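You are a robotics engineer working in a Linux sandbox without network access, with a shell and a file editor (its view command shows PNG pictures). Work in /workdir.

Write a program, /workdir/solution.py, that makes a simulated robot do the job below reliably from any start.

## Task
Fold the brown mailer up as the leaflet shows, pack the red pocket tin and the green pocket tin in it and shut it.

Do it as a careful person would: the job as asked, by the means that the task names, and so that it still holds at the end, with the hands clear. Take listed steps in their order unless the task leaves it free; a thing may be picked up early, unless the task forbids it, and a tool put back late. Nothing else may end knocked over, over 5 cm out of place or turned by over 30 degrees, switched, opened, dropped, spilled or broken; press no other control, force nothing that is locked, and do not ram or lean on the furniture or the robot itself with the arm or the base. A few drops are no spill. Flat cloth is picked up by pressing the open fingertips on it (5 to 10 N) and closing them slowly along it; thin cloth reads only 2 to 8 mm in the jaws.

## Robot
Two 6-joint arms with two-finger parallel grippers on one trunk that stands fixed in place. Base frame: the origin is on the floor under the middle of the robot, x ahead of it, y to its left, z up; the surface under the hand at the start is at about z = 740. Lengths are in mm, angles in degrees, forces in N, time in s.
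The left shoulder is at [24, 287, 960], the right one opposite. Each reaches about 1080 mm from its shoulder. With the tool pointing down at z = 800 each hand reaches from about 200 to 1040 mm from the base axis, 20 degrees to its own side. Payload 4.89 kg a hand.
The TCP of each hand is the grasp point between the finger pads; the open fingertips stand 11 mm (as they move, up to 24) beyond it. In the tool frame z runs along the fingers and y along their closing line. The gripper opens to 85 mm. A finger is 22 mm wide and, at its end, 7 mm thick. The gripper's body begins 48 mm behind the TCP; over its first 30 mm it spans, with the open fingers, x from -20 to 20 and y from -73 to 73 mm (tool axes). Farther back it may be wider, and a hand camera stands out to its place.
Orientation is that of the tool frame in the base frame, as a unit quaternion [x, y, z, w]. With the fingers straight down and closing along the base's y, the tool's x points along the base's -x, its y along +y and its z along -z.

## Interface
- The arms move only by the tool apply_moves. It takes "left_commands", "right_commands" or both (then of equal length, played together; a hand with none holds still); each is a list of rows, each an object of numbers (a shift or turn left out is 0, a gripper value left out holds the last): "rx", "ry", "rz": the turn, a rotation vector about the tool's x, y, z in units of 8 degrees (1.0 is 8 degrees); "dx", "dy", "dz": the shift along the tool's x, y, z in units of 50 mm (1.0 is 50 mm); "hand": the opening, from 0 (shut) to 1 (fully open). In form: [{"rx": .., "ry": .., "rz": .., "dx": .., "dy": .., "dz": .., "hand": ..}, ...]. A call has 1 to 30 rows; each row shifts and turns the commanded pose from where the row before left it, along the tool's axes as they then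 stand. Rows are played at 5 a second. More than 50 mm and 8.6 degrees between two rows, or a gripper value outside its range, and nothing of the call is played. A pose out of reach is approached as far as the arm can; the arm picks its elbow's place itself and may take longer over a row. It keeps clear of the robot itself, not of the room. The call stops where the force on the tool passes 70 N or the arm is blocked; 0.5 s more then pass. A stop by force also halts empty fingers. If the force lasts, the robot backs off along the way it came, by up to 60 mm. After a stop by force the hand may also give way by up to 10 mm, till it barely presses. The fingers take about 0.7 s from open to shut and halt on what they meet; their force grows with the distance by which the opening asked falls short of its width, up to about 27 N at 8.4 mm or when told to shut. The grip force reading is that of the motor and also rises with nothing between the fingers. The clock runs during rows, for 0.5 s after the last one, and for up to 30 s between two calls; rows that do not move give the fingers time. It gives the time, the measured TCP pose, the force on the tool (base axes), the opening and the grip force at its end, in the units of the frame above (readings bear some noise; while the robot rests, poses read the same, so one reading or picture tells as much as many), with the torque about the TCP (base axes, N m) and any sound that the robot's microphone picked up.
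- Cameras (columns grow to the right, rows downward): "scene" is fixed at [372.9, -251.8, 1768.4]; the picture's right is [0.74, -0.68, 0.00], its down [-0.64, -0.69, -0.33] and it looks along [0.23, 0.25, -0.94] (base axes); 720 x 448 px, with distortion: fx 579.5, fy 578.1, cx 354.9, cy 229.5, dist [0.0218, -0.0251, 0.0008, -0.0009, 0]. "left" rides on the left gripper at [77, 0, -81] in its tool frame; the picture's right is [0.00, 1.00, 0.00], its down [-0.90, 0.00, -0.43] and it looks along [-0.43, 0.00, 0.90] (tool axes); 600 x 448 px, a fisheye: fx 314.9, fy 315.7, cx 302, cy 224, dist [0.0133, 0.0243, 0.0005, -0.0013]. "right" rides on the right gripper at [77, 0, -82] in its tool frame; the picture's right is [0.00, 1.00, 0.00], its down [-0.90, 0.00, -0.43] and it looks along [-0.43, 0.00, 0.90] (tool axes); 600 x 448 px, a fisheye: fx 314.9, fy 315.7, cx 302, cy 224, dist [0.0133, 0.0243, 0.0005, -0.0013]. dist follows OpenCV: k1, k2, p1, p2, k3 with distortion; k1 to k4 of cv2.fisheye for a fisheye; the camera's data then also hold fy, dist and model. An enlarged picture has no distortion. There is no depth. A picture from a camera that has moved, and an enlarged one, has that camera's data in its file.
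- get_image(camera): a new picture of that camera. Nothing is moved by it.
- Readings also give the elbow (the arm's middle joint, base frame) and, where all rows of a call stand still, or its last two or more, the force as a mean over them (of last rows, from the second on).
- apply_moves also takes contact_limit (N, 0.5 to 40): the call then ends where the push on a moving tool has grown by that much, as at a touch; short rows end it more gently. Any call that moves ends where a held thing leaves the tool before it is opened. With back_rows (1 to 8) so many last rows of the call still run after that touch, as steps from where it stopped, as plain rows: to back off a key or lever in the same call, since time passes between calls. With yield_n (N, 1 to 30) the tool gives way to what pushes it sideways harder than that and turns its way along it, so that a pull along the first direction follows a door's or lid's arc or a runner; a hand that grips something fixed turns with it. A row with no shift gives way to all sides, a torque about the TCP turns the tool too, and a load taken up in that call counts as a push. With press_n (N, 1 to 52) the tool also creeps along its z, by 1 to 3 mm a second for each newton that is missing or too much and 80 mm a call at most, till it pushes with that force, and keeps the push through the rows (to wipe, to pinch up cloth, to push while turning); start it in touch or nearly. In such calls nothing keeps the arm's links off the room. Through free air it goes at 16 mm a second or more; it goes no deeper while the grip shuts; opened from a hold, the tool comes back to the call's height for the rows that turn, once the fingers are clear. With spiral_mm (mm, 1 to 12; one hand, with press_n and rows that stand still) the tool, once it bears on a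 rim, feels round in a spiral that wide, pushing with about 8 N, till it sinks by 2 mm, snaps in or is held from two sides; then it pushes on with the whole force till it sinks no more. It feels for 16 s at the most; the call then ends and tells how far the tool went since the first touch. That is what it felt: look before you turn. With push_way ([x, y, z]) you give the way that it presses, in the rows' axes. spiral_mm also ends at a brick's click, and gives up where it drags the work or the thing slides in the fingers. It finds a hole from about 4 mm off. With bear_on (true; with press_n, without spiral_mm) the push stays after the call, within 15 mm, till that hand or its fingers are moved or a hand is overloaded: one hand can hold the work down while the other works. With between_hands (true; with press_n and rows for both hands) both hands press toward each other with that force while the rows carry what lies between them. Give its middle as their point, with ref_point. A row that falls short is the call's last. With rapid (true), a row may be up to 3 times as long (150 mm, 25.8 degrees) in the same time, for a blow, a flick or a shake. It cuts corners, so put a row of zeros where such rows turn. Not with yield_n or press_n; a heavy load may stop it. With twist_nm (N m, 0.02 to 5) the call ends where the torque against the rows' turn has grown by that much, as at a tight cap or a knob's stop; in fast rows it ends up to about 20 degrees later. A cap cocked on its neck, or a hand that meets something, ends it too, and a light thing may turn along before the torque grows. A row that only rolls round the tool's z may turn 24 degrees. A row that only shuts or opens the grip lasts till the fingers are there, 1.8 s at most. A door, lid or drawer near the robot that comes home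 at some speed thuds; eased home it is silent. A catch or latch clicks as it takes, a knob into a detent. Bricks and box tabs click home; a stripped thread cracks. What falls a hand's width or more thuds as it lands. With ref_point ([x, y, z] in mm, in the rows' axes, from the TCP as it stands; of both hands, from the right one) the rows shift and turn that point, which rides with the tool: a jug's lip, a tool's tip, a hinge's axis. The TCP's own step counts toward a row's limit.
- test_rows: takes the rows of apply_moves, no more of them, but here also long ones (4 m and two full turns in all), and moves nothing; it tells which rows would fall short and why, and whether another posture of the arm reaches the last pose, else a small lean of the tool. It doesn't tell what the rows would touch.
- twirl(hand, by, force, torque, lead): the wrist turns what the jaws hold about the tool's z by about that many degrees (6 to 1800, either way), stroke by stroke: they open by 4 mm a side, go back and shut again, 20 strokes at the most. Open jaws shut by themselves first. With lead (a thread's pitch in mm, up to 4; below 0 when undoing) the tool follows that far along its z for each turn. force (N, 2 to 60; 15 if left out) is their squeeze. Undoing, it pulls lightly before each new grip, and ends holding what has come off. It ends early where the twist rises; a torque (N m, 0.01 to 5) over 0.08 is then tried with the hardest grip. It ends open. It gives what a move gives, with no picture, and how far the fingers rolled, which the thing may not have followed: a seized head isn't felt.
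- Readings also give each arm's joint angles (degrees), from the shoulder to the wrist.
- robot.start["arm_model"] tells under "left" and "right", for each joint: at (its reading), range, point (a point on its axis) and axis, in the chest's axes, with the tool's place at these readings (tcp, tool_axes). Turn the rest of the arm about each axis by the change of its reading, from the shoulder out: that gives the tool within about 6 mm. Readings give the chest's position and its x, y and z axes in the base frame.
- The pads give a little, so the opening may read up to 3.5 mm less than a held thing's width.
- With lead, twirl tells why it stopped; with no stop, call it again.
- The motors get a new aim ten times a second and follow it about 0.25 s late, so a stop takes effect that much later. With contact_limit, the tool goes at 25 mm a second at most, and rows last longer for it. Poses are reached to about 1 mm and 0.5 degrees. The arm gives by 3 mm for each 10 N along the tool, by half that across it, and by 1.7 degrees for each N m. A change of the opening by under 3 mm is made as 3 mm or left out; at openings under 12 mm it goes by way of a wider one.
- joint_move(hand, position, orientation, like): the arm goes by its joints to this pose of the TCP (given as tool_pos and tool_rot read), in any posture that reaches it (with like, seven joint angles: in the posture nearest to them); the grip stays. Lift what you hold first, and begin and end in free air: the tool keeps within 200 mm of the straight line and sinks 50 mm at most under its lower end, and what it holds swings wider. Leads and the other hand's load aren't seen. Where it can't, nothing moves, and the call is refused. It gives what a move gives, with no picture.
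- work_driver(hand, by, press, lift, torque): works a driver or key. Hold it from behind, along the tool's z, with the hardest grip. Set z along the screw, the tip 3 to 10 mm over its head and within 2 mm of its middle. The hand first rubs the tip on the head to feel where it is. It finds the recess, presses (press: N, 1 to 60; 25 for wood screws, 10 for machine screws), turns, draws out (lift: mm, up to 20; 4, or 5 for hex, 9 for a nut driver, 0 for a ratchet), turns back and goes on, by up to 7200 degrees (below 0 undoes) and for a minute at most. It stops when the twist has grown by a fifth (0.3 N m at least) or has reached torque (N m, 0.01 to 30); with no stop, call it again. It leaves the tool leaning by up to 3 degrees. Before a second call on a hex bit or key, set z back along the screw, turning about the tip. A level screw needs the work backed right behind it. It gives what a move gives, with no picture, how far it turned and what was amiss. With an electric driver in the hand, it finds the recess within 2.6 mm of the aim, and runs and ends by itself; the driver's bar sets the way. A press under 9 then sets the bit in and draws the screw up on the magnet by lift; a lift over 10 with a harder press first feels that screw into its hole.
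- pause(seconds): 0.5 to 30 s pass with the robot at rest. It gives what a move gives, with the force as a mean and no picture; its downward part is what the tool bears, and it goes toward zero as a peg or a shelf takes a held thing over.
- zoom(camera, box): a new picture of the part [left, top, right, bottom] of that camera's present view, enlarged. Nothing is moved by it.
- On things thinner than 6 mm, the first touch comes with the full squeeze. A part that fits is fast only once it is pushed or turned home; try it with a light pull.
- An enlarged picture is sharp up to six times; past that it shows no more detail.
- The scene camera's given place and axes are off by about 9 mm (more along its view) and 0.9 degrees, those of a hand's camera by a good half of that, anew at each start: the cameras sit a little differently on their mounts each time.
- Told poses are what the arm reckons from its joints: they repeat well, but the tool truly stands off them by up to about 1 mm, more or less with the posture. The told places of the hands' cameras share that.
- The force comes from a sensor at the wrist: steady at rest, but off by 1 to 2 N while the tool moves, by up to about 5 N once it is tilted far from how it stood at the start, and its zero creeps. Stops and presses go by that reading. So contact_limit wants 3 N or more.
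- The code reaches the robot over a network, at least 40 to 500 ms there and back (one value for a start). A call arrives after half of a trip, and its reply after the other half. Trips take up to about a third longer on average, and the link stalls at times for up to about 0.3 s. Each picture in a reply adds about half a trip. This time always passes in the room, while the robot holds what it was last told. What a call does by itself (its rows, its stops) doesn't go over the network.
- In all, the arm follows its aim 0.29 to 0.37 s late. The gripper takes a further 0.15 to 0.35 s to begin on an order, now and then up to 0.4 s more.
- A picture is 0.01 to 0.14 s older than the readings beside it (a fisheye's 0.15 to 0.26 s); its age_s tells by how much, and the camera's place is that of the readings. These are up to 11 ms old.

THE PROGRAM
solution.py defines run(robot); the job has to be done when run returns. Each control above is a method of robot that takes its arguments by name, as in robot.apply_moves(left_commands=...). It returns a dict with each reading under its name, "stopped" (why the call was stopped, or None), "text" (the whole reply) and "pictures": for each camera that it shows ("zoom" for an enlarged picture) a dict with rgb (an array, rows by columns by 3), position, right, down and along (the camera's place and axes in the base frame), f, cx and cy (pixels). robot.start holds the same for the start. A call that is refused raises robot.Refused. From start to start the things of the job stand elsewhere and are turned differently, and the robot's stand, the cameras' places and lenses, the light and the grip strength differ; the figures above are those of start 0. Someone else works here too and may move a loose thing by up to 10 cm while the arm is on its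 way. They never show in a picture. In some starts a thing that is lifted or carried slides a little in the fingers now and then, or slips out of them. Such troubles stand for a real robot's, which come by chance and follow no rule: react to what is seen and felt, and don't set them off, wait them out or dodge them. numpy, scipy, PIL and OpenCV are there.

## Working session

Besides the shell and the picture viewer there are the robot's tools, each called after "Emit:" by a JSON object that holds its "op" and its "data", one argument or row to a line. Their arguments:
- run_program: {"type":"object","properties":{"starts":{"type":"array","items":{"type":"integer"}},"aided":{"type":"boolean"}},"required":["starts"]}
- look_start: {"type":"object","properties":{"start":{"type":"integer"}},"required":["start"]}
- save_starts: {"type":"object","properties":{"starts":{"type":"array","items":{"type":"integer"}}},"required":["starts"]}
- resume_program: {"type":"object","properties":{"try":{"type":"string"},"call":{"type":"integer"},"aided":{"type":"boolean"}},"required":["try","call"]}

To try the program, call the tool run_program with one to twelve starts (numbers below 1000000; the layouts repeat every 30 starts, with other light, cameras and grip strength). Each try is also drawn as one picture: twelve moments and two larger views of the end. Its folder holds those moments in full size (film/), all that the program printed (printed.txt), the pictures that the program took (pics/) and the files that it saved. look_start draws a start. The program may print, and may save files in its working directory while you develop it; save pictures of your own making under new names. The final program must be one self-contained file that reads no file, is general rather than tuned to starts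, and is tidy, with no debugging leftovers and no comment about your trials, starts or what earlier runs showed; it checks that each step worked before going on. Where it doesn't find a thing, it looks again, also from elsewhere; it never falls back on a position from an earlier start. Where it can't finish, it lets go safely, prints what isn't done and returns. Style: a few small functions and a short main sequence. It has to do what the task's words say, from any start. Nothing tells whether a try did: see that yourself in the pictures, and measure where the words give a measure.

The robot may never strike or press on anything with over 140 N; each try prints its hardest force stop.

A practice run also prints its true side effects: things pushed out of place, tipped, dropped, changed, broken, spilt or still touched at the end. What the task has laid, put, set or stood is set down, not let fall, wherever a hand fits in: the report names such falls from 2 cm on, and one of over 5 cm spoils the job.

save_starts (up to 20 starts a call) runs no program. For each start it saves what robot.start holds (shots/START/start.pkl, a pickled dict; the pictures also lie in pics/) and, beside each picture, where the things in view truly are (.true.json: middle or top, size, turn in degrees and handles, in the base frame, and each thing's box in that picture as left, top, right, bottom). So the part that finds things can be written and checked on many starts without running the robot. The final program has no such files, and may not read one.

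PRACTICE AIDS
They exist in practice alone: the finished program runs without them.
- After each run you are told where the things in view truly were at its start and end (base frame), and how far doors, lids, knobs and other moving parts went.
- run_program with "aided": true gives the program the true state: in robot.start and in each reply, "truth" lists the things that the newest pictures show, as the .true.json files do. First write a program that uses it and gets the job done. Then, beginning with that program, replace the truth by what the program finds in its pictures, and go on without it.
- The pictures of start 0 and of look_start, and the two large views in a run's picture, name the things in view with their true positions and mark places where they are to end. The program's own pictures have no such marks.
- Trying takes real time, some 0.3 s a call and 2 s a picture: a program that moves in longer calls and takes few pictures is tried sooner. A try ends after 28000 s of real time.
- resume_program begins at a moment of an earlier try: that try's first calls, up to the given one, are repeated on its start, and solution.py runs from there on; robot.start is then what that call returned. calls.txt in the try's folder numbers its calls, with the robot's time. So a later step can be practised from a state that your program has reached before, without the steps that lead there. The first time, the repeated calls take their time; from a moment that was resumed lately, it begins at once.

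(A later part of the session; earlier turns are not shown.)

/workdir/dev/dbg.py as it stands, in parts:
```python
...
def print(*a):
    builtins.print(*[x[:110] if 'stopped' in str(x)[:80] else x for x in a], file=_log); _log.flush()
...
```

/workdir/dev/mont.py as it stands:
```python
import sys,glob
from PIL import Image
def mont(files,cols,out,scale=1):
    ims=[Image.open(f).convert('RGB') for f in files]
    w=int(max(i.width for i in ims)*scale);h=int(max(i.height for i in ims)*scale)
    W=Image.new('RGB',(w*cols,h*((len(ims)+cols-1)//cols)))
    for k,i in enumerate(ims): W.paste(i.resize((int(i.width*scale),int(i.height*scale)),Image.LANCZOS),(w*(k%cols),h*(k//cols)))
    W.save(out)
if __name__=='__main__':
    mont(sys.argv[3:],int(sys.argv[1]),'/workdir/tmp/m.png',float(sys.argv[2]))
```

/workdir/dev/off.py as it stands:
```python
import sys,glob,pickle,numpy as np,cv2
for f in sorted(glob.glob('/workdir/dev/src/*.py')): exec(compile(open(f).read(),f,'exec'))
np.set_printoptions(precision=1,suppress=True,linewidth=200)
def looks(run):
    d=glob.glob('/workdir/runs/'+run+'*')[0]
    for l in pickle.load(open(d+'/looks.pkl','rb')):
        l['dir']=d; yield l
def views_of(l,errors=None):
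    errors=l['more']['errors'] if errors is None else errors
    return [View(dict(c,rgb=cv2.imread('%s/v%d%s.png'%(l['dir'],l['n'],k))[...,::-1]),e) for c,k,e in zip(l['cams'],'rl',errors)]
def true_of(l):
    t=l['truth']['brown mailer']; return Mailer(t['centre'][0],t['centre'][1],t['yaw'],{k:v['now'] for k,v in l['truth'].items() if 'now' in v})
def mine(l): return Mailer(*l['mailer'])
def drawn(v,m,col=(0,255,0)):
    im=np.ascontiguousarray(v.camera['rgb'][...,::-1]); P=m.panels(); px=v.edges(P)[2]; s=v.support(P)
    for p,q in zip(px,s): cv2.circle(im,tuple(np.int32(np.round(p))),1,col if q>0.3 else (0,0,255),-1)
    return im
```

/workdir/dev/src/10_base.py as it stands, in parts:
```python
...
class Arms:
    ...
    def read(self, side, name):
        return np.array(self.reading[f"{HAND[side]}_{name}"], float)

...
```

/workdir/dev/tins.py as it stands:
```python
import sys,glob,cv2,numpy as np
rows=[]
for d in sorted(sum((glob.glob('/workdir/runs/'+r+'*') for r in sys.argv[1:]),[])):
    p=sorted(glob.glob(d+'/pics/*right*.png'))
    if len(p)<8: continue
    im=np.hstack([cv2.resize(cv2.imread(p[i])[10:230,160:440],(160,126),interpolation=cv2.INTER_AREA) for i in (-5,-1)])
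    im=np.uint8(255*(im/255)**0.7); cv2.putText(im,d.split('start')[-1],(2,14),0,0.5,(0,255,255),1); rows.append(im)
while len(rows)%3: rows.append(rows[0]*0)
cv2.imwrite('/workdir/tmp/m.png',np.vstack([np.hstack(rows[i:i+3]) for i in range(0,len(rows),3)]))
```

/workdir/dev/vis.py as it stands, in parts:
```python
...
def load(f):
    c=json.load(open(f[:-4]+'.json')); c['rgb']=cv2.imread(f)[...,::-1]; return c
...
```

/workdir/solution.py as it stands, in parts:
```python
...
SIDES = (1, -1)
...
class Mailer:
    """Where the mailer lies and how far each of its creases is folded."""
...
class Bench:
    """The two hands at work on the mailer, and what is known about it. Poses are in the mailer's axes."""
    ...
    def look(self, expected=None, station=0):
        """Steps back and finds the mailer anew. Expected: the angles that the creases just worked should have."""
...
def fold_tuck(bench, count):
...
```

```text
truly, parts that move: brown mailer left inner wall turns from 90 (shut) to 0 (open) degrees: -0 at the start, -0 to 109.5 on the way, 85 at the end; brown mailer left wall top turns from 90 (shut) to 0 (open) degrees: -0 at the start, -0.5 to 99 on the way, 94.3 at the end; brown mailer left outer wall turns from 90 (shut) to 0 (open) degrees: -0 at the start, -0 to 90.4 on the way, 89.6 at the end; brown mailer left back ear turns from 90 (shut) to 0 (open) degrees: 0 at the start, -49.6 to 169.2 on the way, 90 at the end; brown mailer right inner wall turns from 90 (shut) to 0 (open) degrees: -0 at the start, -0 to 108.9 on the way, 87.6 at the end; brown mailer right lid wing turns from 90 (shut) to 0 (open) degrees: 0 at the start, -9.7 to 172 on the way, 96.2 at the end; brown mailer left front ear turns from 90 (shut) to 0 (open) degrees: -0 at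 the start, -37.4 to 172 on the way, 90 at the end; brown mailer right back ear turns from 90 (shut) to 0 (open) degrees: 0 at the start, -49.6 to 161.4 on the way, 89.5 at the end
The mailer is folded, packed and shut.

start 92: the program ran to its end; ended at 896 s after 440 calls; force stops 0; side effects: none; picture: runs/049_start92/film.png
truly, at the start (base frame, mm): brown mailer middle [725.0, -104.0, 741.0], turned 61.0 degrees; red pocket tin middle [692.0, 136.0, 749.0], turned -175.0 degrees; brown mailer inside top [722.0, -102.0, 743.0], turned 61.0 degrees; green pocket tin middle [680.0, -421.0, 749.0], turned 67.0 degrees; brown mailer right lid wing middle [630.0, 64.0, 741.0], turned to 0.0 degrees (shut 90.0, open 0.0); brown mailer tuck flap middle [513.0, 14.0, 741.0], turned to -0.0 degrees (shut 90.0, open 0.0); brown mailer left inner wall middle [633.0, -269.0, 741.0], turned to -0.0 degrees (shut 90.0, open 0.0); brown mailer lid middle [581.0, -24.0, 741.0], turned to -0.0 degrees (shut 90.0, open 0.0); brown mailer left wall top middle [650.0, -239.0, 741.0], turned to -0.0 degrees (shut 90.0, open 0.0); brown mailer right back ear middle [706.0, 30.0, 741.0], turned to 0.0 degrees (shut 90.0, open 0.0); brown mailer left front ear middle [744.0, -237.0, 741.0], turned to -0.0 degrees (shut 90.0, open 0.0); brown mailer left outer wall middle [667.0, -208.0, 741.0], turned to -0.0 degrees (shut 90.0, open 0.0); brown mailer back wall middle [652.0, -63.0, 741.0], turned to -0.0 degrees (shut 90.0, open 0.0); brown mailer left lid wing middle [533.0, -111.0, 741.0], turned to 0.0 degrees (shut 90.0, open 0.0); brown mailer right outer wall middle [783.0, 1.0, 741.0], turned to -0.0 degrees (shut 90.0, open 0.0); brown mailer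 right wall top middle [800.0, 32.0, 741.0], turned to -0.0 degrees (shut 90.0, open 0.0)
truly, at the end (base frame, mm): brown mailer right wall top middle [569.0, -85.0, 804.0], turned to 92.0 degrees (shut 90.0, open 0.0); brown mailer left wall top middle [579.0, 85.0, 804.0], turned to 94.7 degrees (shut 90.0, open 0.0); brown mailer right lid wing middle [571.0, -74.0, 779.0], turned to 98.1 degrees (shut 90.0, open 0.0); brown mailer right outer wall middle [569.0, -89.0, 773.0], turned to 89.6 degrees (shut 90.0, open 0.0); brown mailer left lid wing middle [579.0, 73.0, 779.0], turned to 98.2 degrees (shut 90.0, open 0.0); brown mailer left outer wall middle [579.0, 88.0, 773.0], turned to 89.6 degrees (shut 90.0, open 0.0); brown mailer right inner wall middle [569.0, -82.0, 774.0], turned to 87.4 degrees (shut 90.0, open 0.0); brown mailer left inner wall middle [578.0, 81.0, 773.0], turned to 84.6 degrees (shut 90.0, open 0.0); brown mailer lid middle [574.0, 0.0, 802.0], turned to 91.4 degrees (shut 90.0, open 0.0); brown mailer front wall middle [522.0, 3.0, 773.0], turned to 89.2 degrees (shut 90.0, open 0.0); brown mailer tuck flap middle [525.0, 3.0, 772.0], turned to 88.2 degrees (shut 90.0, open 0.0); brown mailer back wall middle [624.0, -3.0, 773.0], turned to 91.2 degrees (shut 90.0, open 0.0)
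truly, parts that move: brown mailer right lid wing turns from 90 (shut) to 0 (open) degrees: 0 at the start, -9.5 to 172 on the way, 98.1 at the end; brown mailer tuck flap turns from 90 (shut) to 0 (open) degrees: -0 at the start, -0 to 108.9 on the way, 88.2 at the end; brown mailer left inner wall turns from 90 (shut) to 0 (open) degrees: -0 at the start, -0 to 109.2 on the way, 84.6 at the end; brown mailer lid turns from 90 (shut) to 0 (open) degrees: -0 at the start, -3.1 to 91.5 on the way, 91.4 at the end; brown mailer left wall top turns from 90 (shut) to 0 (open) degrees: -0 at the start, -0.3 to 98.5 on the way, 94.7 at the end; brown mailer right back ear turns from 90 (shut) to 0 (open) degrees: 0 at the start, -45.6 to 160.8 on the way, 89.5 at the end; brown mailer left front ear turns from 90 (shut) to 0 (open) degrees: -0 at the start, -38.5 to 172 on the way, 89.4 at the end; brown mailer left outer wall turns from 90 (shut) to 0 (open) degrees: -0 at the start, -0.1 to 90 on the way, 89.6 at the end
The mailer is folded, packed and shut.

start 93: the program ran to its end; ended at 928 s after 507 calls; force stops 0; side effects: none; picture: runs/049_start93/film.png
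truly, at the start (base frame, mm): brown mailer middle [686.0, 28.0, 741.0], turned 116.0 degrees; red pocket tin middle [665.0, 370.0, 749.0], turned 71.0 degrees; brown mailer inside top [683.0, 26.0, 743.0], turned 116.0 degrees; green pocket tin middle [809.0, -196.0, 749.0], turned 125.0 degrees; brown mailer left lid wing middle [582.0, -134.0, 741.0], turned to 0.0 degrees (shut 90.0, open 0.0); brown mailer right inner wall middle [604.0, 198.0, 741.0], turned to -0.0 degrees (shut 90.0, open 0.0); brown mailer tuck flap middle [468.0, -78.0, 741.0], turned to -0.0 degrees (shut 90.0, open 0.0); brown mailer right wall top middle [619.0, 167.0, 741.0], turned to -0.0 degrees (shut 90.0, open 0.0); brown mailer lid middle [538.0, -44.0, 741.0], turned to -0.0 degrees (shut 90.0, open 0.0); brown mailer left back ear middle [660.0, -105.0, 741.0], turned to 0.0 degrees (shut 90.0, open 0.0); brown mailer right outer wall middle [634.0, 136.0, 741.0], turned to -0.0 degrees (shut 90.0, open 0.0); brown mailer right front ear middle [713.0, 160.0, 741.0], turned to -0.0 degrees (shut 90.0, open 0.0); brown mailer back wall middle [611.0, -9.0, 741.0], turned to -0.0 degrees (shut 90.0, open 0.0); brown mailer right back ear middle [566.0, 89.0, 741.0], turned to 0.0 degrees (shut 90.0, open 0.0); brown mailer right lid wing middle [495.0, 46.0, 741.0], turned to 0.0 degrees (shut 90.0, open 0.0); brown mailer left outer wall middle [739.0, -80.0, 741.0], turned to -0.0 degrees (shut 90.0, open 0.0)
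truly, at the end (base frame, mm): brown mailer middle [578.0, 11.0, 741.0], turned -94.0 degrees; brown mailer right wall top middle [571.0, -74.0, 804.0], turned to 91.7 degrees (shut 90.0, open 0.0); brown mailer left wall top middle [584.0, 96.0, 804.0], turned to 92.2 degrees (shut 90.0, open 0.0); brown mailer right lid wing middle [573.0, -63.0, 779.0], turned to 97.3 degrees (shut 90.0, open 0.0); brown mailer right outer wall middle [571.0, -78.0, 773.0], turned to 89.6 degrees (shut 90.0, open 0.0); brown mailer right inner wall middle [571.0, -70.0, 774.0], turned to 87.6 degrees (shut 90.0, open 0.0); brown mailer left lid wing middle [585.0, 84.0, 779.0], turned to 97.6 degrees (shut 90.0, open 0.0); brown mailer left outer wall middle [585.0, 99.0, 773.0], turned to 89.6 degrees (shut 90.0, open 0.0); brown mailer left inner wall middle [584.0, 92.0, 774.0], turned to 87.1 degrees (shut 90.0, open 0.0); brown mailer lid middle [578.0, 11.0, 802.0], turned to 91.4 degrees (shut 90.0, open 0.0); brown mailer front wall middle [526.0, 15.0, 773.0], turned to 89.2 degrees (shut 90.0, open 0.0); brown mailer back wall middle [628.0, 7.0, 773.0], turned to 91.2 degrees (shut 90.0, open 0.0)
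truly, parts that move: brown mailer left lid wing turns from 90 (shut) to 0 (open) degrees: 0 at the start, 0 to 172 on the way, 97.6 at the end; brown mailer right inner wall turns from 90 (shut) to 0 (open) degrees: -0 at the start, -0 to 108.8 on the way, 87.6 at the end; brown mailer tuck flap turns from 90 (shut) to 0 (open) degrees: -0 at the start, -0 to 108.1 on the way, 88.2 at the end; brown mailer right wall top turns from 90 (shut) to 0 (open) degrees: -0 at the start, -0.1 to 98.8 on the way, 91.7 at the end; brown mailer lid turns from 90 (shut) to 0 (open) degrees: -0 at the start, -2.9 to 91.5 on the way, 91.4 at the end; brown mailer left back ear turns from 90 (shut) to 0 (open) degrees: 0 at the start, -42.8 to 167.7 on the way, 89.8 at the end; brown mailer right outer wall turns from 90 (shut) to 0 (open) degrees: -0 at the start, -0 to 90.4 on the way, 89.6 at the end; brown mailer right front ear turns from 90 (shut) to 0 (open) degrees: -0 at the start, -43.5 to 171.7 on the way, 89.4 at the end
packing the red tin: the tin is not in the jaws
The mailer is folded, packed and shut.

start 94: the program ran to its end; ended at 1020 s after 510 calls; force stops 0; side effects: none; picture: runs/049_start94/film.png
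truly, at the start (base frame, mm): brown mailer middle [749.0, 41.0, 741.0], turned 101.0 degrees; red pocket tin middle [852.0, 238.0, 749.0], turned 3.0 degrees; brown mailer inside top [745.0, 41.0, 743.0], turned 101.0 degrees; green pocket tin middle [766.0, -309.0, 749.0], turned 113.0 degrees; brown mailer right back ear middle [648.0, 131.0, 741.0], turned to 0.0 degrees (shut 90.0, open 0.0); brown mailer right inner wall middle [712.0, 227.0, 741.0], turned to -0.0 degrees (shut 90.0, open 0.0); brown mailer right lid wing middle [568.0, 107.0, 741.0], turned to 0.0 degrees (shut 90.0, open 0.0); brown mailer right wall top middle [718.0, 193.0, 741.0], turned to -0.0 degrees (shut 90.0, open 0.0); brown mailer right outer wall middle [725.0, 159.0, 741.0], turned to -0.0 degrees (shut 90.0, open 0.0); brown mailer left lid wing middle [608.0, -89.0, 741.0], turned to 0.0 degrees (shut 90.0, open 0.0); brown mailer back wall middle [668.0, 25.0, 741.0], turned to -0.0 degrees (shut 90.0, open 0.0); brown mailer lid middle [588.0, 9.0, 741.0], turned to -0.0 degrees (shut 90.0, open 0.0); brown mailer left back ear middle [690.0, -80.0, 741.0], turned to 0.0 degrees (shut 90.0, open 0.0); brown mailer right front ear middle [808.0, 163.0, 741.0], turned to -0.0 degrees (shut 90.0, open 0.0); brown mailer left inner wall middle [786.0, -144.0, 741.0], turned to -0.0 degrees (shut 90.0, open 0.0); brown mailer left wall top middle [780.0, -110.0, 741.0], turned to -0.0 degrees (shut 90.0, open 0.0)
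truly, at the end (base frame, mm): brown mailer right wall top middle [653.0, -88.0, 804.0], turned to 92.1 degrees (shut 90.0, open 0.0); brown mailer left wall top middle [674.0, 81.0, 804.0], turned to 94.5 degrees (shut 90.0, open 0.0); brown mailer right lid wing middle [656.0, -77.0, 779.0], turned to 96.6 degrees (shut 90.0, open 0.0); brown mailer right outer wall middle [652.0, -91.0, 773.0], turned to 89.6 degrees (shut 90.0, open 0.0); brown mailer right inner wall middle [653.0, -84.0, 774.0], turned to 87.2 degrees (shut 90.0, open 0.0); brown mailer left lid wing middle [674.0, 70.0, 780.0], turned to 97.3 degrees (shut 90.0, open 0.0); brown mailer left outer wall middle [675.0, 85.0, 773.0], turned to 89.6 degrees (shut 90.0, open 0.0); brown mailer left inner wall middle [674.0, 78.0, 773.0], turned to 84.9 degrees (shut 90.0, open 0.0); brown mailer lid middle [664.0, -3.0, 802.0], turned to 91.3 degrees (shut 90.0, open 0.0); brown mailer front wall middle [612.0, 3.0, 773.0], turned to 89.2 degrees (shut 90.0, open 0.0); brown mailer tuck flap middle [615.0, 3.0, 772.0], turned to 88.3 degrees (shut 90.0, open 0.0); brown mailer back wall middle [714.0, -10.0, 773.0], turned to 91.2 degrees (shut 90.0, open 0.0)
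truly, parts that move: brown mailer right back ear turns from 90 (shut) to 0 (open) degrees: 0 at the start, -45.6 to 165.9 on the way, 89.5 at the end; brown mailer right inner wall turns from 90 (shut) to 0 (open) degrees: -0 at the start, -0 to 108.5 on the way, 87.2 at the end; brown mailer right lid wing turns from 90 (shut) to 0 (open) degrees: 0 at the start, -16.3 to 172 on the way, 96.6 at the end; brown mailer right wall top turns from 90 (shut) to 0 (open) degrees: -0 at the start, -0 to 99.4 on the way, 92.1 at the end; brown mailer right outer wall turns from 90 (shut) to 0 (open) degrees: -0 at the start, -0 to 90.3 on the way, 89.6 at the end; brown mailer left lid wing turns from 90 (shut) to 0 (open) degrees: 0 at the start, 0 to 172 on the way, 97.3 at the end; brown mailer back wall turns from 90 (shut) to 0 (open) degrees: -0 at the start, -0 to 152.5 on the way, 91.2 at the end; brown mailer lid turns from 90 (shut) to 0 (open) degrees: -0 at the start, -3 to 91.5 on the way, 91.3 at the end
folding the tuck flap: right hand out of reach, approached as far as the arm can
folding the tuck flap: right hand out of reach, approached as far as the arm can
folding the tuck flap: right hand out of reach, approached as far as the arm can
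folding the tuck flap: right hand out of reach, approached as far as the arm can
The mailer is folded, packed and shut.

start 95: the program ran to its end; ended at 855 s after 461 calls; force stops 0; side effects: none; picture: runs/049_start95/film.png
truly, at the start (base frame, mm): brown mailer middle [747.0, -26.0, 741.0], turned 119.0 degrees; red pocket tin middle [805.0, 266.0, 749.0], turned 1.0 degrees; brown mailer inside top [744.0, -28.0, 743.0], turned 119.0 degrees; green pocket tin middle [733.0, -279.0, 749.0], turned 124.0 degrees; brown mailer left lid wing middle [651.0, -193.0, 741.0], turned to 0.0 degrees (shut 90.0, open 0.0); brown mailer tuck flap middle [535.0, -142.0, 741.0], turned to -0.0 degrees (shut 90.0, open 0.0); brown mailer lid middle [603.0, -105.0, 741.0], turned to -0.0 degrees (shut 90.0, open 0.0); brown mailer left back ear middle [727.0, -160.0, 741.0], turned to 0.0 degrees (shut 90.0, open 0.0); brown mailer back wall middle [674.0, -66.0, 741.0], turned to -0.0 degrees (shut 90.0, open 0.0); brown mailer right inner wall middle [657.0, 140.0, 741.0], turned to -0.0 degrees (shut 90.0, open 0.0); brown mailer right wall top middle [673.0, 110.0, 741.0], turned to -0.0 degrees (shut 90.0, open 0.0); brown mailer right lid wing middle [555.0, -17.0, 741.0], turned to 0.0 degrees (shut 90.0, open 0.0); brown mailer right outer wall middle [690.0, 79.0, 741.0], turned to -0.0 degrees (shut 90.0, open 0.0); brown mailer left outer wall middle [805.0, -132.0, 741.0], turned to -0.0 degrees (shut 90.0, open 0.0); brown mailer right front ear middle [768.0, 107.0, 741.0], turned to -0.0 degrees (shut 90.0, open 0.0); brown mailer left wall top middle [821.0, -162.0, 741.0], turned to -0.0 degrees (shut 90.0, open 0.0)
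truly, at the end (base frame, mm): brown mailer right wall top middle [607.0, -80.0, 804.0], turned to 92.4 degrees (shut 90.0, open 0.0); brown mailer left wall top middle [624.0, 89.0, 804.0], turned to 92.1 degrees (shut 90.0, open 0.0); brown mailer right lid wing middle [609.0, -70.0, 779.0], turned to 96.1 degrees (shut 90.0, open 0.0); brown mailer right outer wall middle [606.0, -84.0, 773.0], turned to 89.6 degrees (shut 90.0, open 0.0); brown mailer right inner wall middle [607.0, -76.0, 774.0], turned to 86.9 degrees (shut 90.0, open 0.0); brown mailer left lid wing middle [624.0, 79.0, 779.0], turned to 96.0 degrees (shut 90.0, open 0.0); brown mailer left outer wall middle [624.0, 93.0, 773.0], turned to 89.6 degrees (shut 90.0, open 0.0); brown mailer left inner wall middle [624.0, 86.0, 774.0], turned to 87.3 degrees (shut 90.0, open 0.0); brown mailer lid middle [616.0, 5.0, 802.0], turned to 91.5 degrees (shut 90.0, open 0.0); brown mailer front wall middle [564.0, 10.0, 773.0], turned to 89.2 degrees (shut 90.0, open 0.0); brown mailer tuck flap middle [567.0, 9.0, 772.0], turned to 88.1 degrees (shut 90.0, open 0.0); brown mailer back wall middle [666.0, -1.0, 773.0], turned to 91.2 degrees (shut 90.0, open 0.0)
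truly, parts that move: brown mailer left lid wing turns from 90 (shut) to 0 (open) degrees: 0 at the start, 0 to 172 on the way, 96 at the end; brown mailer tuck flap turns from 90 (shut) to 0 (open) degrees: -0 at the start, -0.6 to 107 on the way, 88.1 at the end; brown mailer lid turns from 90 (shut) to 0 (open) degrees: -0 at the start, -3.4 to 91.5 on the way, 91.5 at the end; brown mailer left back ear turns from 90 (shut) to 0 (open) degrees: 0 at the start, -49.2 to 168.8 on the way, 89.7 at the end; brown mailer back wall turns from 90 (shut) to 0 (open) degrees: -0 at the start, -0 to 153.5 on the way, 91.2 at the end; brown mailer right inner wall turns from 90 (shut) to 0 (open) degrees: -0 at the start, -0.1 to 109 on the way, 86.9 at the end; brown mailer right wall top turns from 90 (shut) to 0 (open) degrees: -0 at the start, -0 to 98.4 on the way, 92.4 at the end; brown mailer right lid wing turns from 90 (shut) to 0 (open) degrees: 0 at the start, -9.6 to 172 on the way, 96.1 at the end
The mailer is folded, packed and shut.

start 96: the program ran to its end; ended at 969 s after 474 calls; force stops 0; side effects: none; picture: runs/049_start96/film.png
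truly, at the start (base frame, mm): brown mailer middle [704.0, 28.0, 741.0], turned 89.0 degrees; red pocket tin middle [789.0, 329.0, 749.0], turned -49.0 degrees; brown mailer inside top [700.0, 28.0, 743.0], turned 89.0 degrees; green pocket tin middle [983.0, -216.0, 749.0], turned 82.0 degrees; brown mailer right inner wall middle [708.0, 217.0, 741.0], turned to -0.0 degrees (shut 90.0, open 0.0); brown mailer right wall top middle [707.0, 183.0, 741.0], turned to -0.0 degrees (shut 90.0, open 0.0); brown mailer right outer wall middle [706.0, 148.0, 741.0], turned to -0.0 degrees (shut 90.0, open 0.0); brown mailer right back ear middle [624.0, 137.0, 741.0], turned to 0.0 degrees (shut 90.0, open 0.0); brown mailer right front ear middle [788.0, 134.0, 741.0], turned to -0.0 degrees (shut 90.0, open 0.0); brown mailer right lid wing middle [542.0, 131.0, 741.0], turned to 0.0 degrees (shut 90.0, open 0.0); brown mailer back wall middle [621.0, 30.0, 741.0], turned to -0.0 degrees (shut 90.0, open 0.0); brown mailer lid middle [540.0, 31.0, 741.0], turned to -0.0 degrees (shut 90.0, open 0.0); brown mailer front wall middle [787.0, 27.0, 741.0], turned to 0.0 degrees (shut 90.0, open 0.0); brown mailer tuck flap middle [462.0, 33.0, 741.0], turned to -0.0 degrees (shut 90.0, open 0.0)
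truly, at the end (base frame, mm): brown mailer middle [619.0, 4.0, 741.0], turned -91.0 degrees; brown mailer left wall top middle [620.0, 89.0, 804.0], turned to 94.6 degrees (shut 90.0, open 0.0); brown mailer right wall top middle [617.0, -81.0, 804.0], turned to 91.4 degrees (shut 90.0, open 0.0); brown mailer left lid wing middle [622.0, 78.0, 779.0], turned to 97.1 degrees (shut 90.0, open 0.0); brown mailer left outer wall middle [620.0, 92.0, 773.0], turned to 89.6 degrees (shut 90.0, open 0.0); brown mailer right lid wing middle [619.0, -70.0, 779.0], turned to 98.1 degrees (shut 90.0, open 0.0); brown mailer right outer wall middle [617.0, -85.0, 773.0], turned to 89.6 degrees (shut 90.0, open 0.0); brown mailer left inner wall middle [620.0, 85.0, 773.0], turned to 84.7 degrees (shut 90.0, open 0.0); brown mailer right inner wall middle [617.0, -77.0, 774.0], turned to 87.9 degrees (shut 90.0, open 0.0); brown mailer lid middle [619.0, 4.0, 802.0], turned to 91.4 degrees (shut 90.0, open 0.0); brown mailer front wall middle [567.0, 5.0, 773.0], turned to 89.2 degrees (shut 90.0, open 0.0); brown mailer tuck flap middle [570.0, 5.0, 772.0], turned to 88.2 degrees (shut 90.0, open 0.0); brown mailer back wall middle [669.0, 3.0, 773.0], turned to 91.2 degrees (shut 90.0, open 0.0)
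truly, parts that move: brown mailer right inner wall turns from 90 (shut) to 0 (open) degrees: -0 at the start, -0 to 109 on the way, 87.9 at the end; brown mailer right wall top turns from 90 (shut) to 0 (open) degrees: -0 at the start, -0.1 to 98.5 on the way, 91.4 at the end; brown mailer right outer wall turns from 90 (shut) to 0 (open) degrees: -0 at the start, -0 to 90.4 on the way, 89.6 at the end; brown mailer right back ear turns from 90 (shut) to 0 (open) degrees: 0 at the start, -44.9 to 162.8 on the way, 89.5 at the end; brown mailer right front ear turns from 90 (shut) to 0 (open) degrees: -0 at the start, -42 to 170 on the way, 89.4 at the end; brown mailer right lid wing turns from 90 (shut) to 0 (open) degrees: 0 at the start, -9.7 to 172 on the way, 98.1 at the end; brown mailer back wall turns from 90 (shut) to 0 (open) degrees: -0 at the start, -0 to 152.3 on the way, 91.2 at the end; brown mailer lid turns from 90 (shut) to 0 (open) degrees: -0 at the start, -3 to 91.5 on the way, 91.4 at the end
The mailer is folded, packed and shut.

start 97: the program ran to its end; ended at 816 s after 446 calls; force stops 0; side effects: none; picture: runs/049_start97/film.png
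truly, at the start (base frame, mm): brown mailer middle [584.0, 15.0, 741.0], turned -82.0 degrees; red pocket tin middle [674.0, 319.0, 749.0], turned 150.0 degrees; brown mailer inside top [588.0, 16.0, 743.0], turned -82.0 degrees; green pocket tin middle [747.0, -148.0, 749.0], turned 67.0 degrees; brown mailer right wall top middle [605.0, -138.0, 741.0], turned to -0.0 degrees (shut 90.0, open 0.0); brown mailer right inner wall middle [610.0, -172.0, 741.0], turned to -0.0 degrees (shut 90.0, open 0.0); brown mailer right outer wall middle [601.0, -104.0, 741.0], turned to -0.0 degrees (shut 90.0, open 0.0); brown mailer right front ear middle [518.0, -102.0, 741.0], turned to -0.0 degrees (shut 90.0, open 0.0); brown mailer right back ear middle [680.0, -80.0, 741.0], turned to 0.0 degrees (shut 90.0, open 0.0); brown mailer left inner wall middle [559.0, 202.0, 741.0], turned to -0.0 degrees (shut 90.0, open 0.0); brown mailer front wall middle [502.0, 4.0, 741.0], turned to 0.0 degrees (shut 90.0, open 0.0); brown mailer right lid wing middle [761.0, -62.0, 741.0], turned to 0.0 degrees (shut 90.0, open 0.0); brown mailer back wall middle [667.0, 26.0, 741.0], turned to -0.0 degrees (shut 90.0, open 0.0); brown mailer left wall top middle [563.0, 169.0, 741.0], turned to -0.0 degrees (shut 90.0, open 0.0); brown mailer left outer wall middle [568.0, 134.0, 741.0], turned to -0.0 degrees (shut 90.0, open 0.0); brown mailer left back ear middle [650.0, 133.0, 741.0], turned to 0.0 degrees (shut 90.0, open 0.0)
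truly, at the end (base frame, mm): brown mailer middle [522.0, 1.0, 741.0], turned -93.0 degrees; brown mailer right wall top middle [518.0, -84.0, 804.0], turned to 92.2 degrees (shut 90.0, open 0.0); brown mailer left wall top middle [527.0, 86.0, 804.0], turned to 94.6 degrees (shut 90.0, open 0.0); brown mailer right lid wing middle [520.0, -73.0, 779.0], turned to 97.3 degrees (shut 90.0, open 0.0); brown mailer right outer wall middle [518.0, -87.0, 773.0], turned to 89.6 degrees (shut 90.0, open 0.0); brown mailer left lid wing middle [528.0, 75.0, 779.0], turned to 96.4 degrees (shut 90.0, open 0.0); brown mailer left outer wall middle [527.0, 90.0, 773.0], turned to 89.6 degrees (shut 90.0, open 0.0); brown mailer right inner wall middle [518.0, -80.0, 774.0], turned to 87.2 degrees (shut 90.0, open 0.0); brown mailer left inner wall middle [526.0, 82.0, 773.0], turned to 84.7 degrees (shut 90.0, open 0.0); brown mailer lid middle [523.0, 1.0, 802.0], turned to 91.5 degrees (shut 90.0, open 0.0); brown mailer front wall middle [471.0, 4.0, 773.0], turned to 89.3 degrees (shut 90.0, open 0.0); brown mailer tuck flap middle [474.0, 4.0, 772.0], turned to 88.1 degrees (shut 90.0, open 0.0); brown mailer back wall middle [573.0, -1.0, 773.0], turned to 91.1 degrees (shut 90.0, open 0.0)
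truly, parts that move: brown mailer right wall top turns from 90 (shut) to 0 (open) degrees: -0 at the start, -0 to 98.5 on the way, 92.2 at the end; brown mailer right inner wall turns from 90 (shut) to 0 (open) degrees: -0 at the start, -0 to 109.1 on the way, 87.2 at the end; brown mailer right outer wall turns from 90 (shut) to 0 (open) degrees: -0 at the start, -0 to 90.3 on the way, 89.6 at the end; brown mailer right front ear turns from 90 (shut) to 0 (open) degrees: -0 at the start, -44 to 171.1 on the way, 89.4 at the end; brown mailer right back ear turns from 90 (shut) to 0 (open) degrees: 0 at the start, -47.4 to 163.8 on the way, 89.5 at the end; brown mailer left inner wall turns from 90 (shut) to 0 (open) degrees: -0 at the start, -0 to 109.1 on the way, 84.7 at the end; brown mailer front wall turns from 90 (shut) to 0 (open) degrees: 0 at the start, 0 to 150.8 on the way, 89.3 at the end; brown mailer right lid wing turns from 90 (shut) to 0 (open) degrees: 0 at the start, -10 to 172 on the way, 97.3 at the end
The mailer is folded, packed and shut.

start 98: the program ran to its end; ended at 889 s after 477 calls; force stops 0; side effects: none; picture: runs/049_start98/film.png
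truly, at the start (base frame, mm): brown mailer middle [554.0, 1.0, 741.0], turned -127.0 degrees; red pocket tin middle [744.0, 230.0, 749.0], turned -80.0 degrees; brown mailer inside top [557.0, -1.0, 743.0], turned -127.0 degrees; green pocket tin middle [615.0, -408.0, 749.0], turned 18.0 degrees; brown mailer left front ear middle [553.0, 136.0, 741.0], turned to -0.0 degrees (shut 90.0, open 0.0); brown mailer left outer wall middle [626.0, 97.0, 741.0], turned to -0.0 degrees (shut 90.0, open 0.0); brown mailer left wall top middle [647.0, 125.0, 741.0], turned to -0.0 degrees (shut 90.0, open 0.0); brown mailer front wall middle [488.0, 51.0, 741.0], turned to 0.0 degrees (shut 90.0, open 0.0); brown mailer left inner wall middle [667.0, 152.0, 741.0], turned to -0.0 degrees (shut 90.0, open 0.0); brown mailer right lid wing middle [625.0, -178.0, 741.0], turned to 0.0 degrees (shut 90.0, open 0.0); brown mailer right back ear middle [555.0, -134.0, 741.0], turned to 0.0 degrees (shut 90.0, open 0.0); brown mailer left back ear middle [684.0, 38.0, 741.0], turned to 0.0 degrees (shut 90.0, open 0.0); brown mailer right inner wall middle [441.0, -150.0, 741.0], turned to -0.0 degrees (shut 90.0, open 0.0); brown mailer right wall top middle [461.0, -123.0, 741.0], turned to -0.0 degrees (shut 90.0, open 0.0); brown mailer right front ear middle [424.0, -36.0, 741.0], turned to -0.0 degrees (shut 90.0, open 0.0); brown mailer back wall middle [620.0, -49.0, 741.0], turned to -0.0 degrees (shut 90.0, open 0.0)
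truly, at the end (base frame, mm): brown mailer right wall top middle [468.0, -82.0, 804.0], turned to 92.0 degrees (shut 90.0, open 0.0); brown mailer left wall top middle [479.0, 88.0, 804.0], turned to 92.6 degrees (shut 90.0, open 0.0); brown mailer right lid wing middle [470.0, -71.0, 779.0], turned to 97.2 degrees (shut 90.0, open 0.0); brown mailer right outer wall middle [468.0, -85.0, 773.0], turned to 89.6 degrees (shut 90.0, open 0.0); brown mailer right inner wall middle [468.0, -78.0, 774.0], turned to 87.4 degrees (shut 90.0, open 0.0); brown mailer left lid wing middle [480.0, 77.0, 779.0], turned to 97.2 degrees (shut 90.0, open 0.0); brown mailer left outer wall middle [479.0, 92.0, 773.0], turned to 89.6 degrees (shut 90.0, open 0.0); brown mailer left inner wall middle [479.0, 85.0, 774.0], turned to 86.7 degrees (shut 90.0, open 0.0); brown mailer lid middle [474.0, 3.0, 802.0], turned to 91.5 degrees (shut 90.0, open 0.0); brown mailer front wall middle [422.0, 7.0, 773.0], turned to 89.3 degrees (shut 90.0, open 0.0); brown mailer tuck flap middle [425.0, 7.0, 772.0], turned to 88.1 degrees (shut 90.0, open 0.0); brown mailer back wall middle [524.0, 0.0, 773.0], turned to 91.1 degrees (shut 90.0, open 0.0)
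truly, parts that move: brown mailer left front ear turns from 90 (shut) to 0 (open) degrees: -0 at the start, -41.7 to 172 on the way, 89.7 at the end; brown mailer left outer wall turns from 90 (shut) to 0 (open) degrees: -0 at the start, -0.2 to 90.4 on the way, 89.6 at the end; brown mailer left wall top turns from 90 (shut) to 0 (open) degrees: -0 at the start, -0.4 to 99 on the way, 92.6 at the end; brown mailer front wall turns from 90 (shut) to 0 (open) degrees: 0 at the start, 0 to 150.2 on the way, 89.3 at the end; brown mailer left inner wall turns from 90 (shut) to 0 (open) degrees: -0 at the start, -0 to 109.2 on the way, 86.7 at the end; brown mailer right lid wing turns from 90 (shut) to 0 (open) degrees: 0 at the start, -9.6 to 172 on the way, 97.2 at the end; brown mailer right back ear turns from 90 (shut) to 0 (open) degrees: 0 at the start, -49.6 to 163.4 on the way, 89.5 at the end; brown mailer left back ear turns from 90 (shut) to 0 (open) degrees: 0 at the start, -49.6 to 168.7 on the way, 89.8 at the end
bringing the blank to the table's edge: stopped in row 14 (right hand): the force on the tool changed by as much as was asked; the commanded pose now lies on the row's line, as far along as the tool got
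packing the red tin: the tin is not in the jaws
The mailer is folded, packed and shut.

start 99: the program ran to its end; ended at 773 s after 420 calls; force stops 0; side effects: none; picture: runs/049_start99/film.png
truly, at the start (base frame, mm): brown mailer middle [554.0, -14.0, 741.0], turned -87.0 degrees; red pocket tin middle [617.0, 267.0, 749.0], turned 150.0 degrees; brown mailer inside top [558.0, -14.0, 743.0], turned -87.0 degrees; green pocket tin middle [742.0, -205.0, 749.0], turned -35.0 degrees; brown mailer right inner wall middle [562.0, -203.0, 741.0], turned to -0.0 degrees (shut 90.0, open 0.0); brown mailer right wall top middle [561.0, -169.0, 741.0], turned to -0.0 degrees (shut 90.0, open 0.0); brown mailer right outer wall middle [559.0, -134.0, 741.0], turned to -0.0 degrees (shut 90.0, open 0.0); brown mailer right back ear middle [640.0, -118.0, 741.0], turned to 0.0 degrees (shut 90.0, open 0.0); brown mailer right front ear middle [477.0, -125.0, 741.0], turned to -0.0 degrees (shut 90.0, open 0.0); brown mailer left inner wall middle [546.0, 174.0, 741.0], turned to -0.0 degrees (shut 90.0, open 0.0); brown mailer right lid wing middle [723.0, -107.0, 741.0], turned to 0.0 degrees (shut 90.0, open 0.0); brown mailer left wall top middle [547.0, 140.0, 741.0], turned to -0.0 degrees (shut 90.0, open 0.0); brown mailer left outer wall middle [549.0, 106.0, 741.0], turned to -0.0 degrees (shut 90.0, open 0.0); brown mailer left back ear middle [631.0, 97.0, 741.0], turned to 0.0 degrees (shut 90.0, open 0.0); brown mailer left front ear middle [468.0, 90.0, 741.0], turned to -0.0 degrees (shut 90.0, open 0.0); brown mailer back wall middle [637.0, -11.0, 741.0], turned to -0.0 degrees (shut 90.0, open 0.0)
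truly, at the end (base frame, mm): brown mailer right wall top middle [561.0, -86.0, 804.0], turned to 91.7 degrees (shut 90.0, open 0.0); brown mailer left wall top middle [573.0, 84.0, 804.0], turned to 94.3 degrees (shut 90.0, open 0.0); brown mailer right lid wing middle [563.0, -76.0, 779.0], turned to 96.4 degrees (shut 90.0, open 0.0); brown mailer right outer wall middle [560.0, -90.0, 773.0], turned to 89.6 degrees (shut 90.0, open 0.0); brown mailer right inner wall middle [561.0, -82.0, 774.0], turned to 87.7 degrees (shut 90.0, open 0.0); brown mailer left lid wing middle [574.0, 72.0, 779.0], turned to 97.8 degrees (shut 90.0, open 0.0); brown mailer left outer wall middle [573.0, 87.0, 773.0], turned to 89.6 degrees (shut 90.0, open 0.0); brown mailer left inner wall middle [573.0, 80.0, 773.0], turned to 85.1 degrees (shut 90.0, open 0.0); brown mailer lid middle [567.0, -1.0, 802.0], turned to 91.4 degrees (shut 90.0, open 0.0); brown mailer front wall middle [515.0, 3.0, 773.0], turned to 89.2 degrees (shut 90.0, open 0.0); brown mailer tuck flap middle [518.0, 2.0, 772.0], turned to 88.2 degrees (shut 90.0, open 0.0); brown mailer back wall middle [617.0, -5.0, 773.0], turned to 91.2 degrees (shut 90.0, open 0.0)
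truly, parts that move: brown mailer right inner wall turns from 90 (shut) to 0 (open) degrees: -0 at the start, -0 to 108.9 on the way, 87.7 at the end; brown mailer right wall top turns from 90 (shut) to 0 (open) degrees: -0 at the start, -0 to 98.6 on the way, 91.7 at the end; brown mailer right outer wall turns from 90 (shut) to 0 (open) degrees: -0 at the start, -0 to 90.4 on the way, 89.6 at the end; brown mailer right back ear turns from 90 (shut) to 0 (open) degrees: 0 at the start, -45.6 to 163.8 on the way, 89.5 at the end; brown mailer right front ear turns from 90 (shut) to 0 (open) degrees: -0 at the start, -39.7 to 171.9 on the way, 89.4 at the end; brown mailer left inner wall turns from 90 (shut) to 0 (open) degrees: -0 at the start, -0 to 109.1 on the way, 85.1 at the end; brown mailer right lid wing turns from 90 (shut) to 0 (open) degrees: 0 at the start, -9.6 to 172 on the way, 96.4 at the end; brown mailer left wall top turns from 90 (shut) to 0 (open) degrees: -0 at the start, -0.4 to 99 on the way, 94.3 at the end
The mailer is folded, packed and shut.
```

```bash
cd /workdir; cp solution.py tmp/final_v2.py; python3 dev/tins.py 049; grep -n "def tuck_pose" -A8 dev/src/40_paths.py; grep -n "def gripping" -A12 dev/src/40_paths.py; tail -95 runs/049_start94/calls.txt | head -70 | awk '{printf "%s:%s:%s ",$1,$2,substr($4,1,2)}'; ls runs/049_start94/film
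```

```text
103:def tuck_pose(mailer, fold):
104-    """The right hand pinches the tuck flap from the side."""
105-    return gripping(mailer, "tuck", 52, 246, (-1, 0), mailer.frames({"tuck": fold})["tuck"][0][:, 1], {"tuck": fold})
106-
107-
108-def tin_pose(u, v, floor, heading, opening=0.0):
109-    """Holds a tin by its sides. The hand leans toward the heading, counted from the front."""
110-    return tips_at(vec(u, v, floor + 4), turn(W, heading) @ tool(0, -15), opening)
111-
78:def gripping(mailer, name, u, v, way, camera, folds=None):
79-    """The pose that pinches a panel, the tips at (u, v) and the fingers along a way (as on the flat blank)."""
80-    frame, shift = mailer.frames(folds)[name]
81-    z = frame @ unit([*way, 0])
82-    x = np.cross(frame[:, 2], z)
83-    x *= np.sign(x @ camera)
84-    return tips_at(shift + frame @ vec(u, v, 0), np.column_stack([x, np.cross(z, x), z]))
85-
86-
87-def fold_over_path(mailer, name, u, v, axes, depth, gap, folds=None):
88-    """One finger swings a flap over its crease at (u, v); the other comes down behind and the jaws close to a gap."""
89-    parent, _, axis, _ = PANELS[name]
90-    frame, shift = mailer.frames(folds)[parent]
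416:810.5:ge 417:810.9:ge 418:814.6:ap 419:819.9:ap 420:822.9:ap 421:824.8:ap 422:827.2:ap 423:829.4:ap 424:831.7:ap 425:835.8:jo 426:838.6:jo 427:839.9:pa 428:840.1:ge 429:840.4:ge 430:845.2:ap 431:846.4:pa 432:846.6:ge 433:847.1:ge 434:850.8:ap 435:856.2:ap 436:859.2:ap 437:866.3:ap 438:868.2:ap 439:870.5:ap 440:873.3:ap 441:875.6:ap 442:879.9:ap 443:881.0:jo 444:882.0:jo 445:883.2:pa 446:883.5:ge 447:883.9:ge 448:887.3:ap 449:888.5:pa 450:888.7:ge 451:889.1:ge 452:892.3:ap 453:895.8:ap 454:901.7:ap 455:903.4:pa 456:906.1:ap 457:908.1:ap 458:912.2:ap 459:913.2:jo 460:914.3:jo 461:915.5:pa 462:915.7:ge 463:916.1:ge 464:919.3:ap 465:920.5:pa 466:920.7:ge 467:921.1:ge 468:924.3:ap 469:927.8:ap 470:934.3:ap 471:936.0:pa 472:938.6:ap 473:940.7:ap 474:944.5:ap 475:945.6:jo 476:946.6:jo 477:947.9:pa 478:948.2:ge 479:948.5:ge 480:951.3:ap 481:952.5:pa 482:952.7:ge 483:953.1:ge 484:954.9:ap 485:956.8:ap 00_0s.png
01_41s.png
02_67s.png
03_102s.png
04_172s.png
05_230s.png
06_344s.png
07_426s.png
08_590s.png
09_810s.png
10_902s.png
11_1020s.png
```

View /workdir/tmp/m.png

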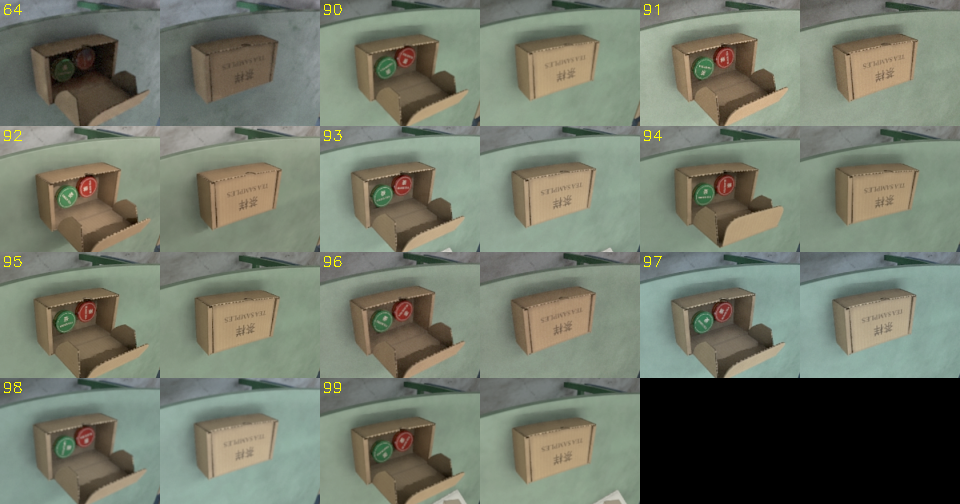

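```bash
cd /workdir; sed -n 352,447p runs/049_start94/calls.txt | awk '{printf "%s:%s:%s ",$1,$2,substr($4,1,2)}'; echo; python3 - <<'EOF'
exec(open('/workdir/dev/inbox.py').read().split("src=inspect")[0])
for f in sorted(glob.glob('runs/049_start94/pics/*right.png'))[-22:-6]:
    n=int(f.split('/')[-1].split('_')[0]); g='runs/049_start94/pics/%03d_left.png'%(n+1)
    print(n,[np.round(json.load(open(x[:-3]+'json'))['position']).astype(int).tolist() for x in (f,g)])
EOF
python3 dev/mont.py 2 0.6 runs/049_start94/film/09_810s.png runs/049_start94/pics/428_right.png
```

```text
352:693.1:pa 353:693.3:ge 354:693.7:ge 355:697.2:ap 356:700.0:ap 357:701.3:pa 358:701.5:ge 359:701.8:ge 360:705.2:ap 361:707.1:ap 362:709.1:ap 363:712.4:ap 364:713.5:jo 365:714.5:jo 366:715.7:pa 367:715.9:ge 368:716.3:ge 369:718.8:ap 370:720.0:pa 371:720.2:ge 372:720.6:ge 373:724.0:ap 374:727.9:ap 375:729.8:ap 376:733.3:ap 377:735.3:ap 378:739.9:ap 379:740.9:jo 380:742.0:jo 381:743.2:pa 382:743.4:ge 383:743.8:ge 384:746.8:ap 385:748.0:pa 386:748.2:ge 387:748.5:ge 388:752.4:ap 389:756.6:ap 390:758.3:ap 391:762.2:ap 392:764.3:ap 393:768.8:ap 394:769.9:jo 395:771.0:jo 396:772.2:pa 397:772.4:ge 398:772.7:ge 399:775.7:ap 400:776.9:pa 401:777.1:ge 402:777.5:ge 403:781.3:ap 404:785.2:ap 405:786.8:ap 406:790.4:ap 407:792.4:ap 408:797.6:ap 409:801.9:jo 410:803.1:jo 411:804.4:pa 412:804.6:ge 413:804.9:ge 414:809.0:ap 415:810.3:pa 416:810.5:ge 417:810.9:ge 418:814.6:ap 419:819.9:ap 420:822.9:ap 421:824.8:ap 422:827.2:ap 423:829.4:ap 424:831.7:ap 425:835.8:jo 426:838.6:jo 427:839.9:pa 428:840.1:ge 429:840.4:ge 430:845.2:ap 431:846.4:pa 432:846.6:ge 433:847.1:ge 434:850.8:ap 435:856.2:ap 436:859.2:ap 437:866.3:ap 438:868.2:ap 439:870.5:ap 440:873.3:ap 441:875.6:ap 442:879.9:ap 443:881.0:jo 444:882.0:jo 445:883.2:pa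 446:883.5:ge 447:883.9:ge 
393 [[488, -204, 1082], [487, 206, 1084]]
398 [[640, -341, 912], [487, 206, 1084]]
403 [[566, -112, 838], [487, 206, 1084]]
412 [[488, -203, 1083], [486, 207, 1083]]
416 [[488, -203, 1083], [509, 105, 1039]]
428 [[488, -202, 1083], [487, 208, 1084]]
432 [[488, -202, 1083], [508, 104, 1040]]
444 [[488, -204, 1083], [486, 206, 1084]]
448 [[488, -203, 1083], [508, 102, 1039]]
459 [[652, -223, 1177], [652, 224, 1178]]
464 [[652, -223, 1177], [507, 102, 1039]]
476 [[651, -224, 1178], [649, 222, 1179]]
480 [[651, -224, 1178], [507, 100, 1039]]
495 [[577, -198, 1007], [576, 192, 1008]]
499 [[577, -198, 1007], [508, 99, 990]]
512 [[487, -209, 1083], [485, 201, 1085]]
```

View /workdir/tmp/m.png

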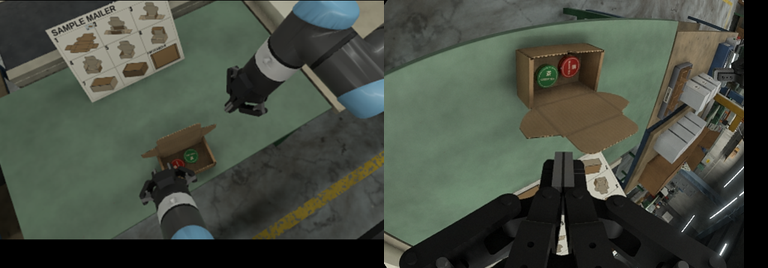

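```bash
cd /workdir; cat dev/src/*.py > solution.py; cat >> solution.py <<'EOF'

def run(robot):
    np.set_printoptions(precision=0, suppress=True, linewidth=200)
    bench = Bench(robot)
    square = {(n, s): 90.0 for n in ("outer", "top", "inner", "front ear", "back ear") for s in SIDES} | {"front": 90.0, "back": 90.0}
    bench.mailer = Mailer(666, 1, -90, square)
    bench.loose = ["lid", "tuck"]
    print([bench.arms.read(s, "joint angles") for s in SIDES])
    print({k: v for k, v in robot.start.get("arm_model", {}).get("right", {}).items()} if 0 else "")
    bench.look()
    m = bench.mailer
    print(m.x, m.y, m.yaw, m.folds["lid"], m.folds["tuck"])
    old = bench.arms.move
    def move(ways, **k):
        why = old(ways, **k)
        print(list(ways), why, bench.arms.read(1, "joint angles"), bench.arms.read(1, "tool_pos"))
        if why: print(bench.arms.reading["text"][-700:])
        return why
    bench.arms.move = move
    try:
        fold_tuck(bench, 0)
    except Setback as e:
        pass
EOF
```

```text
(no output)
```

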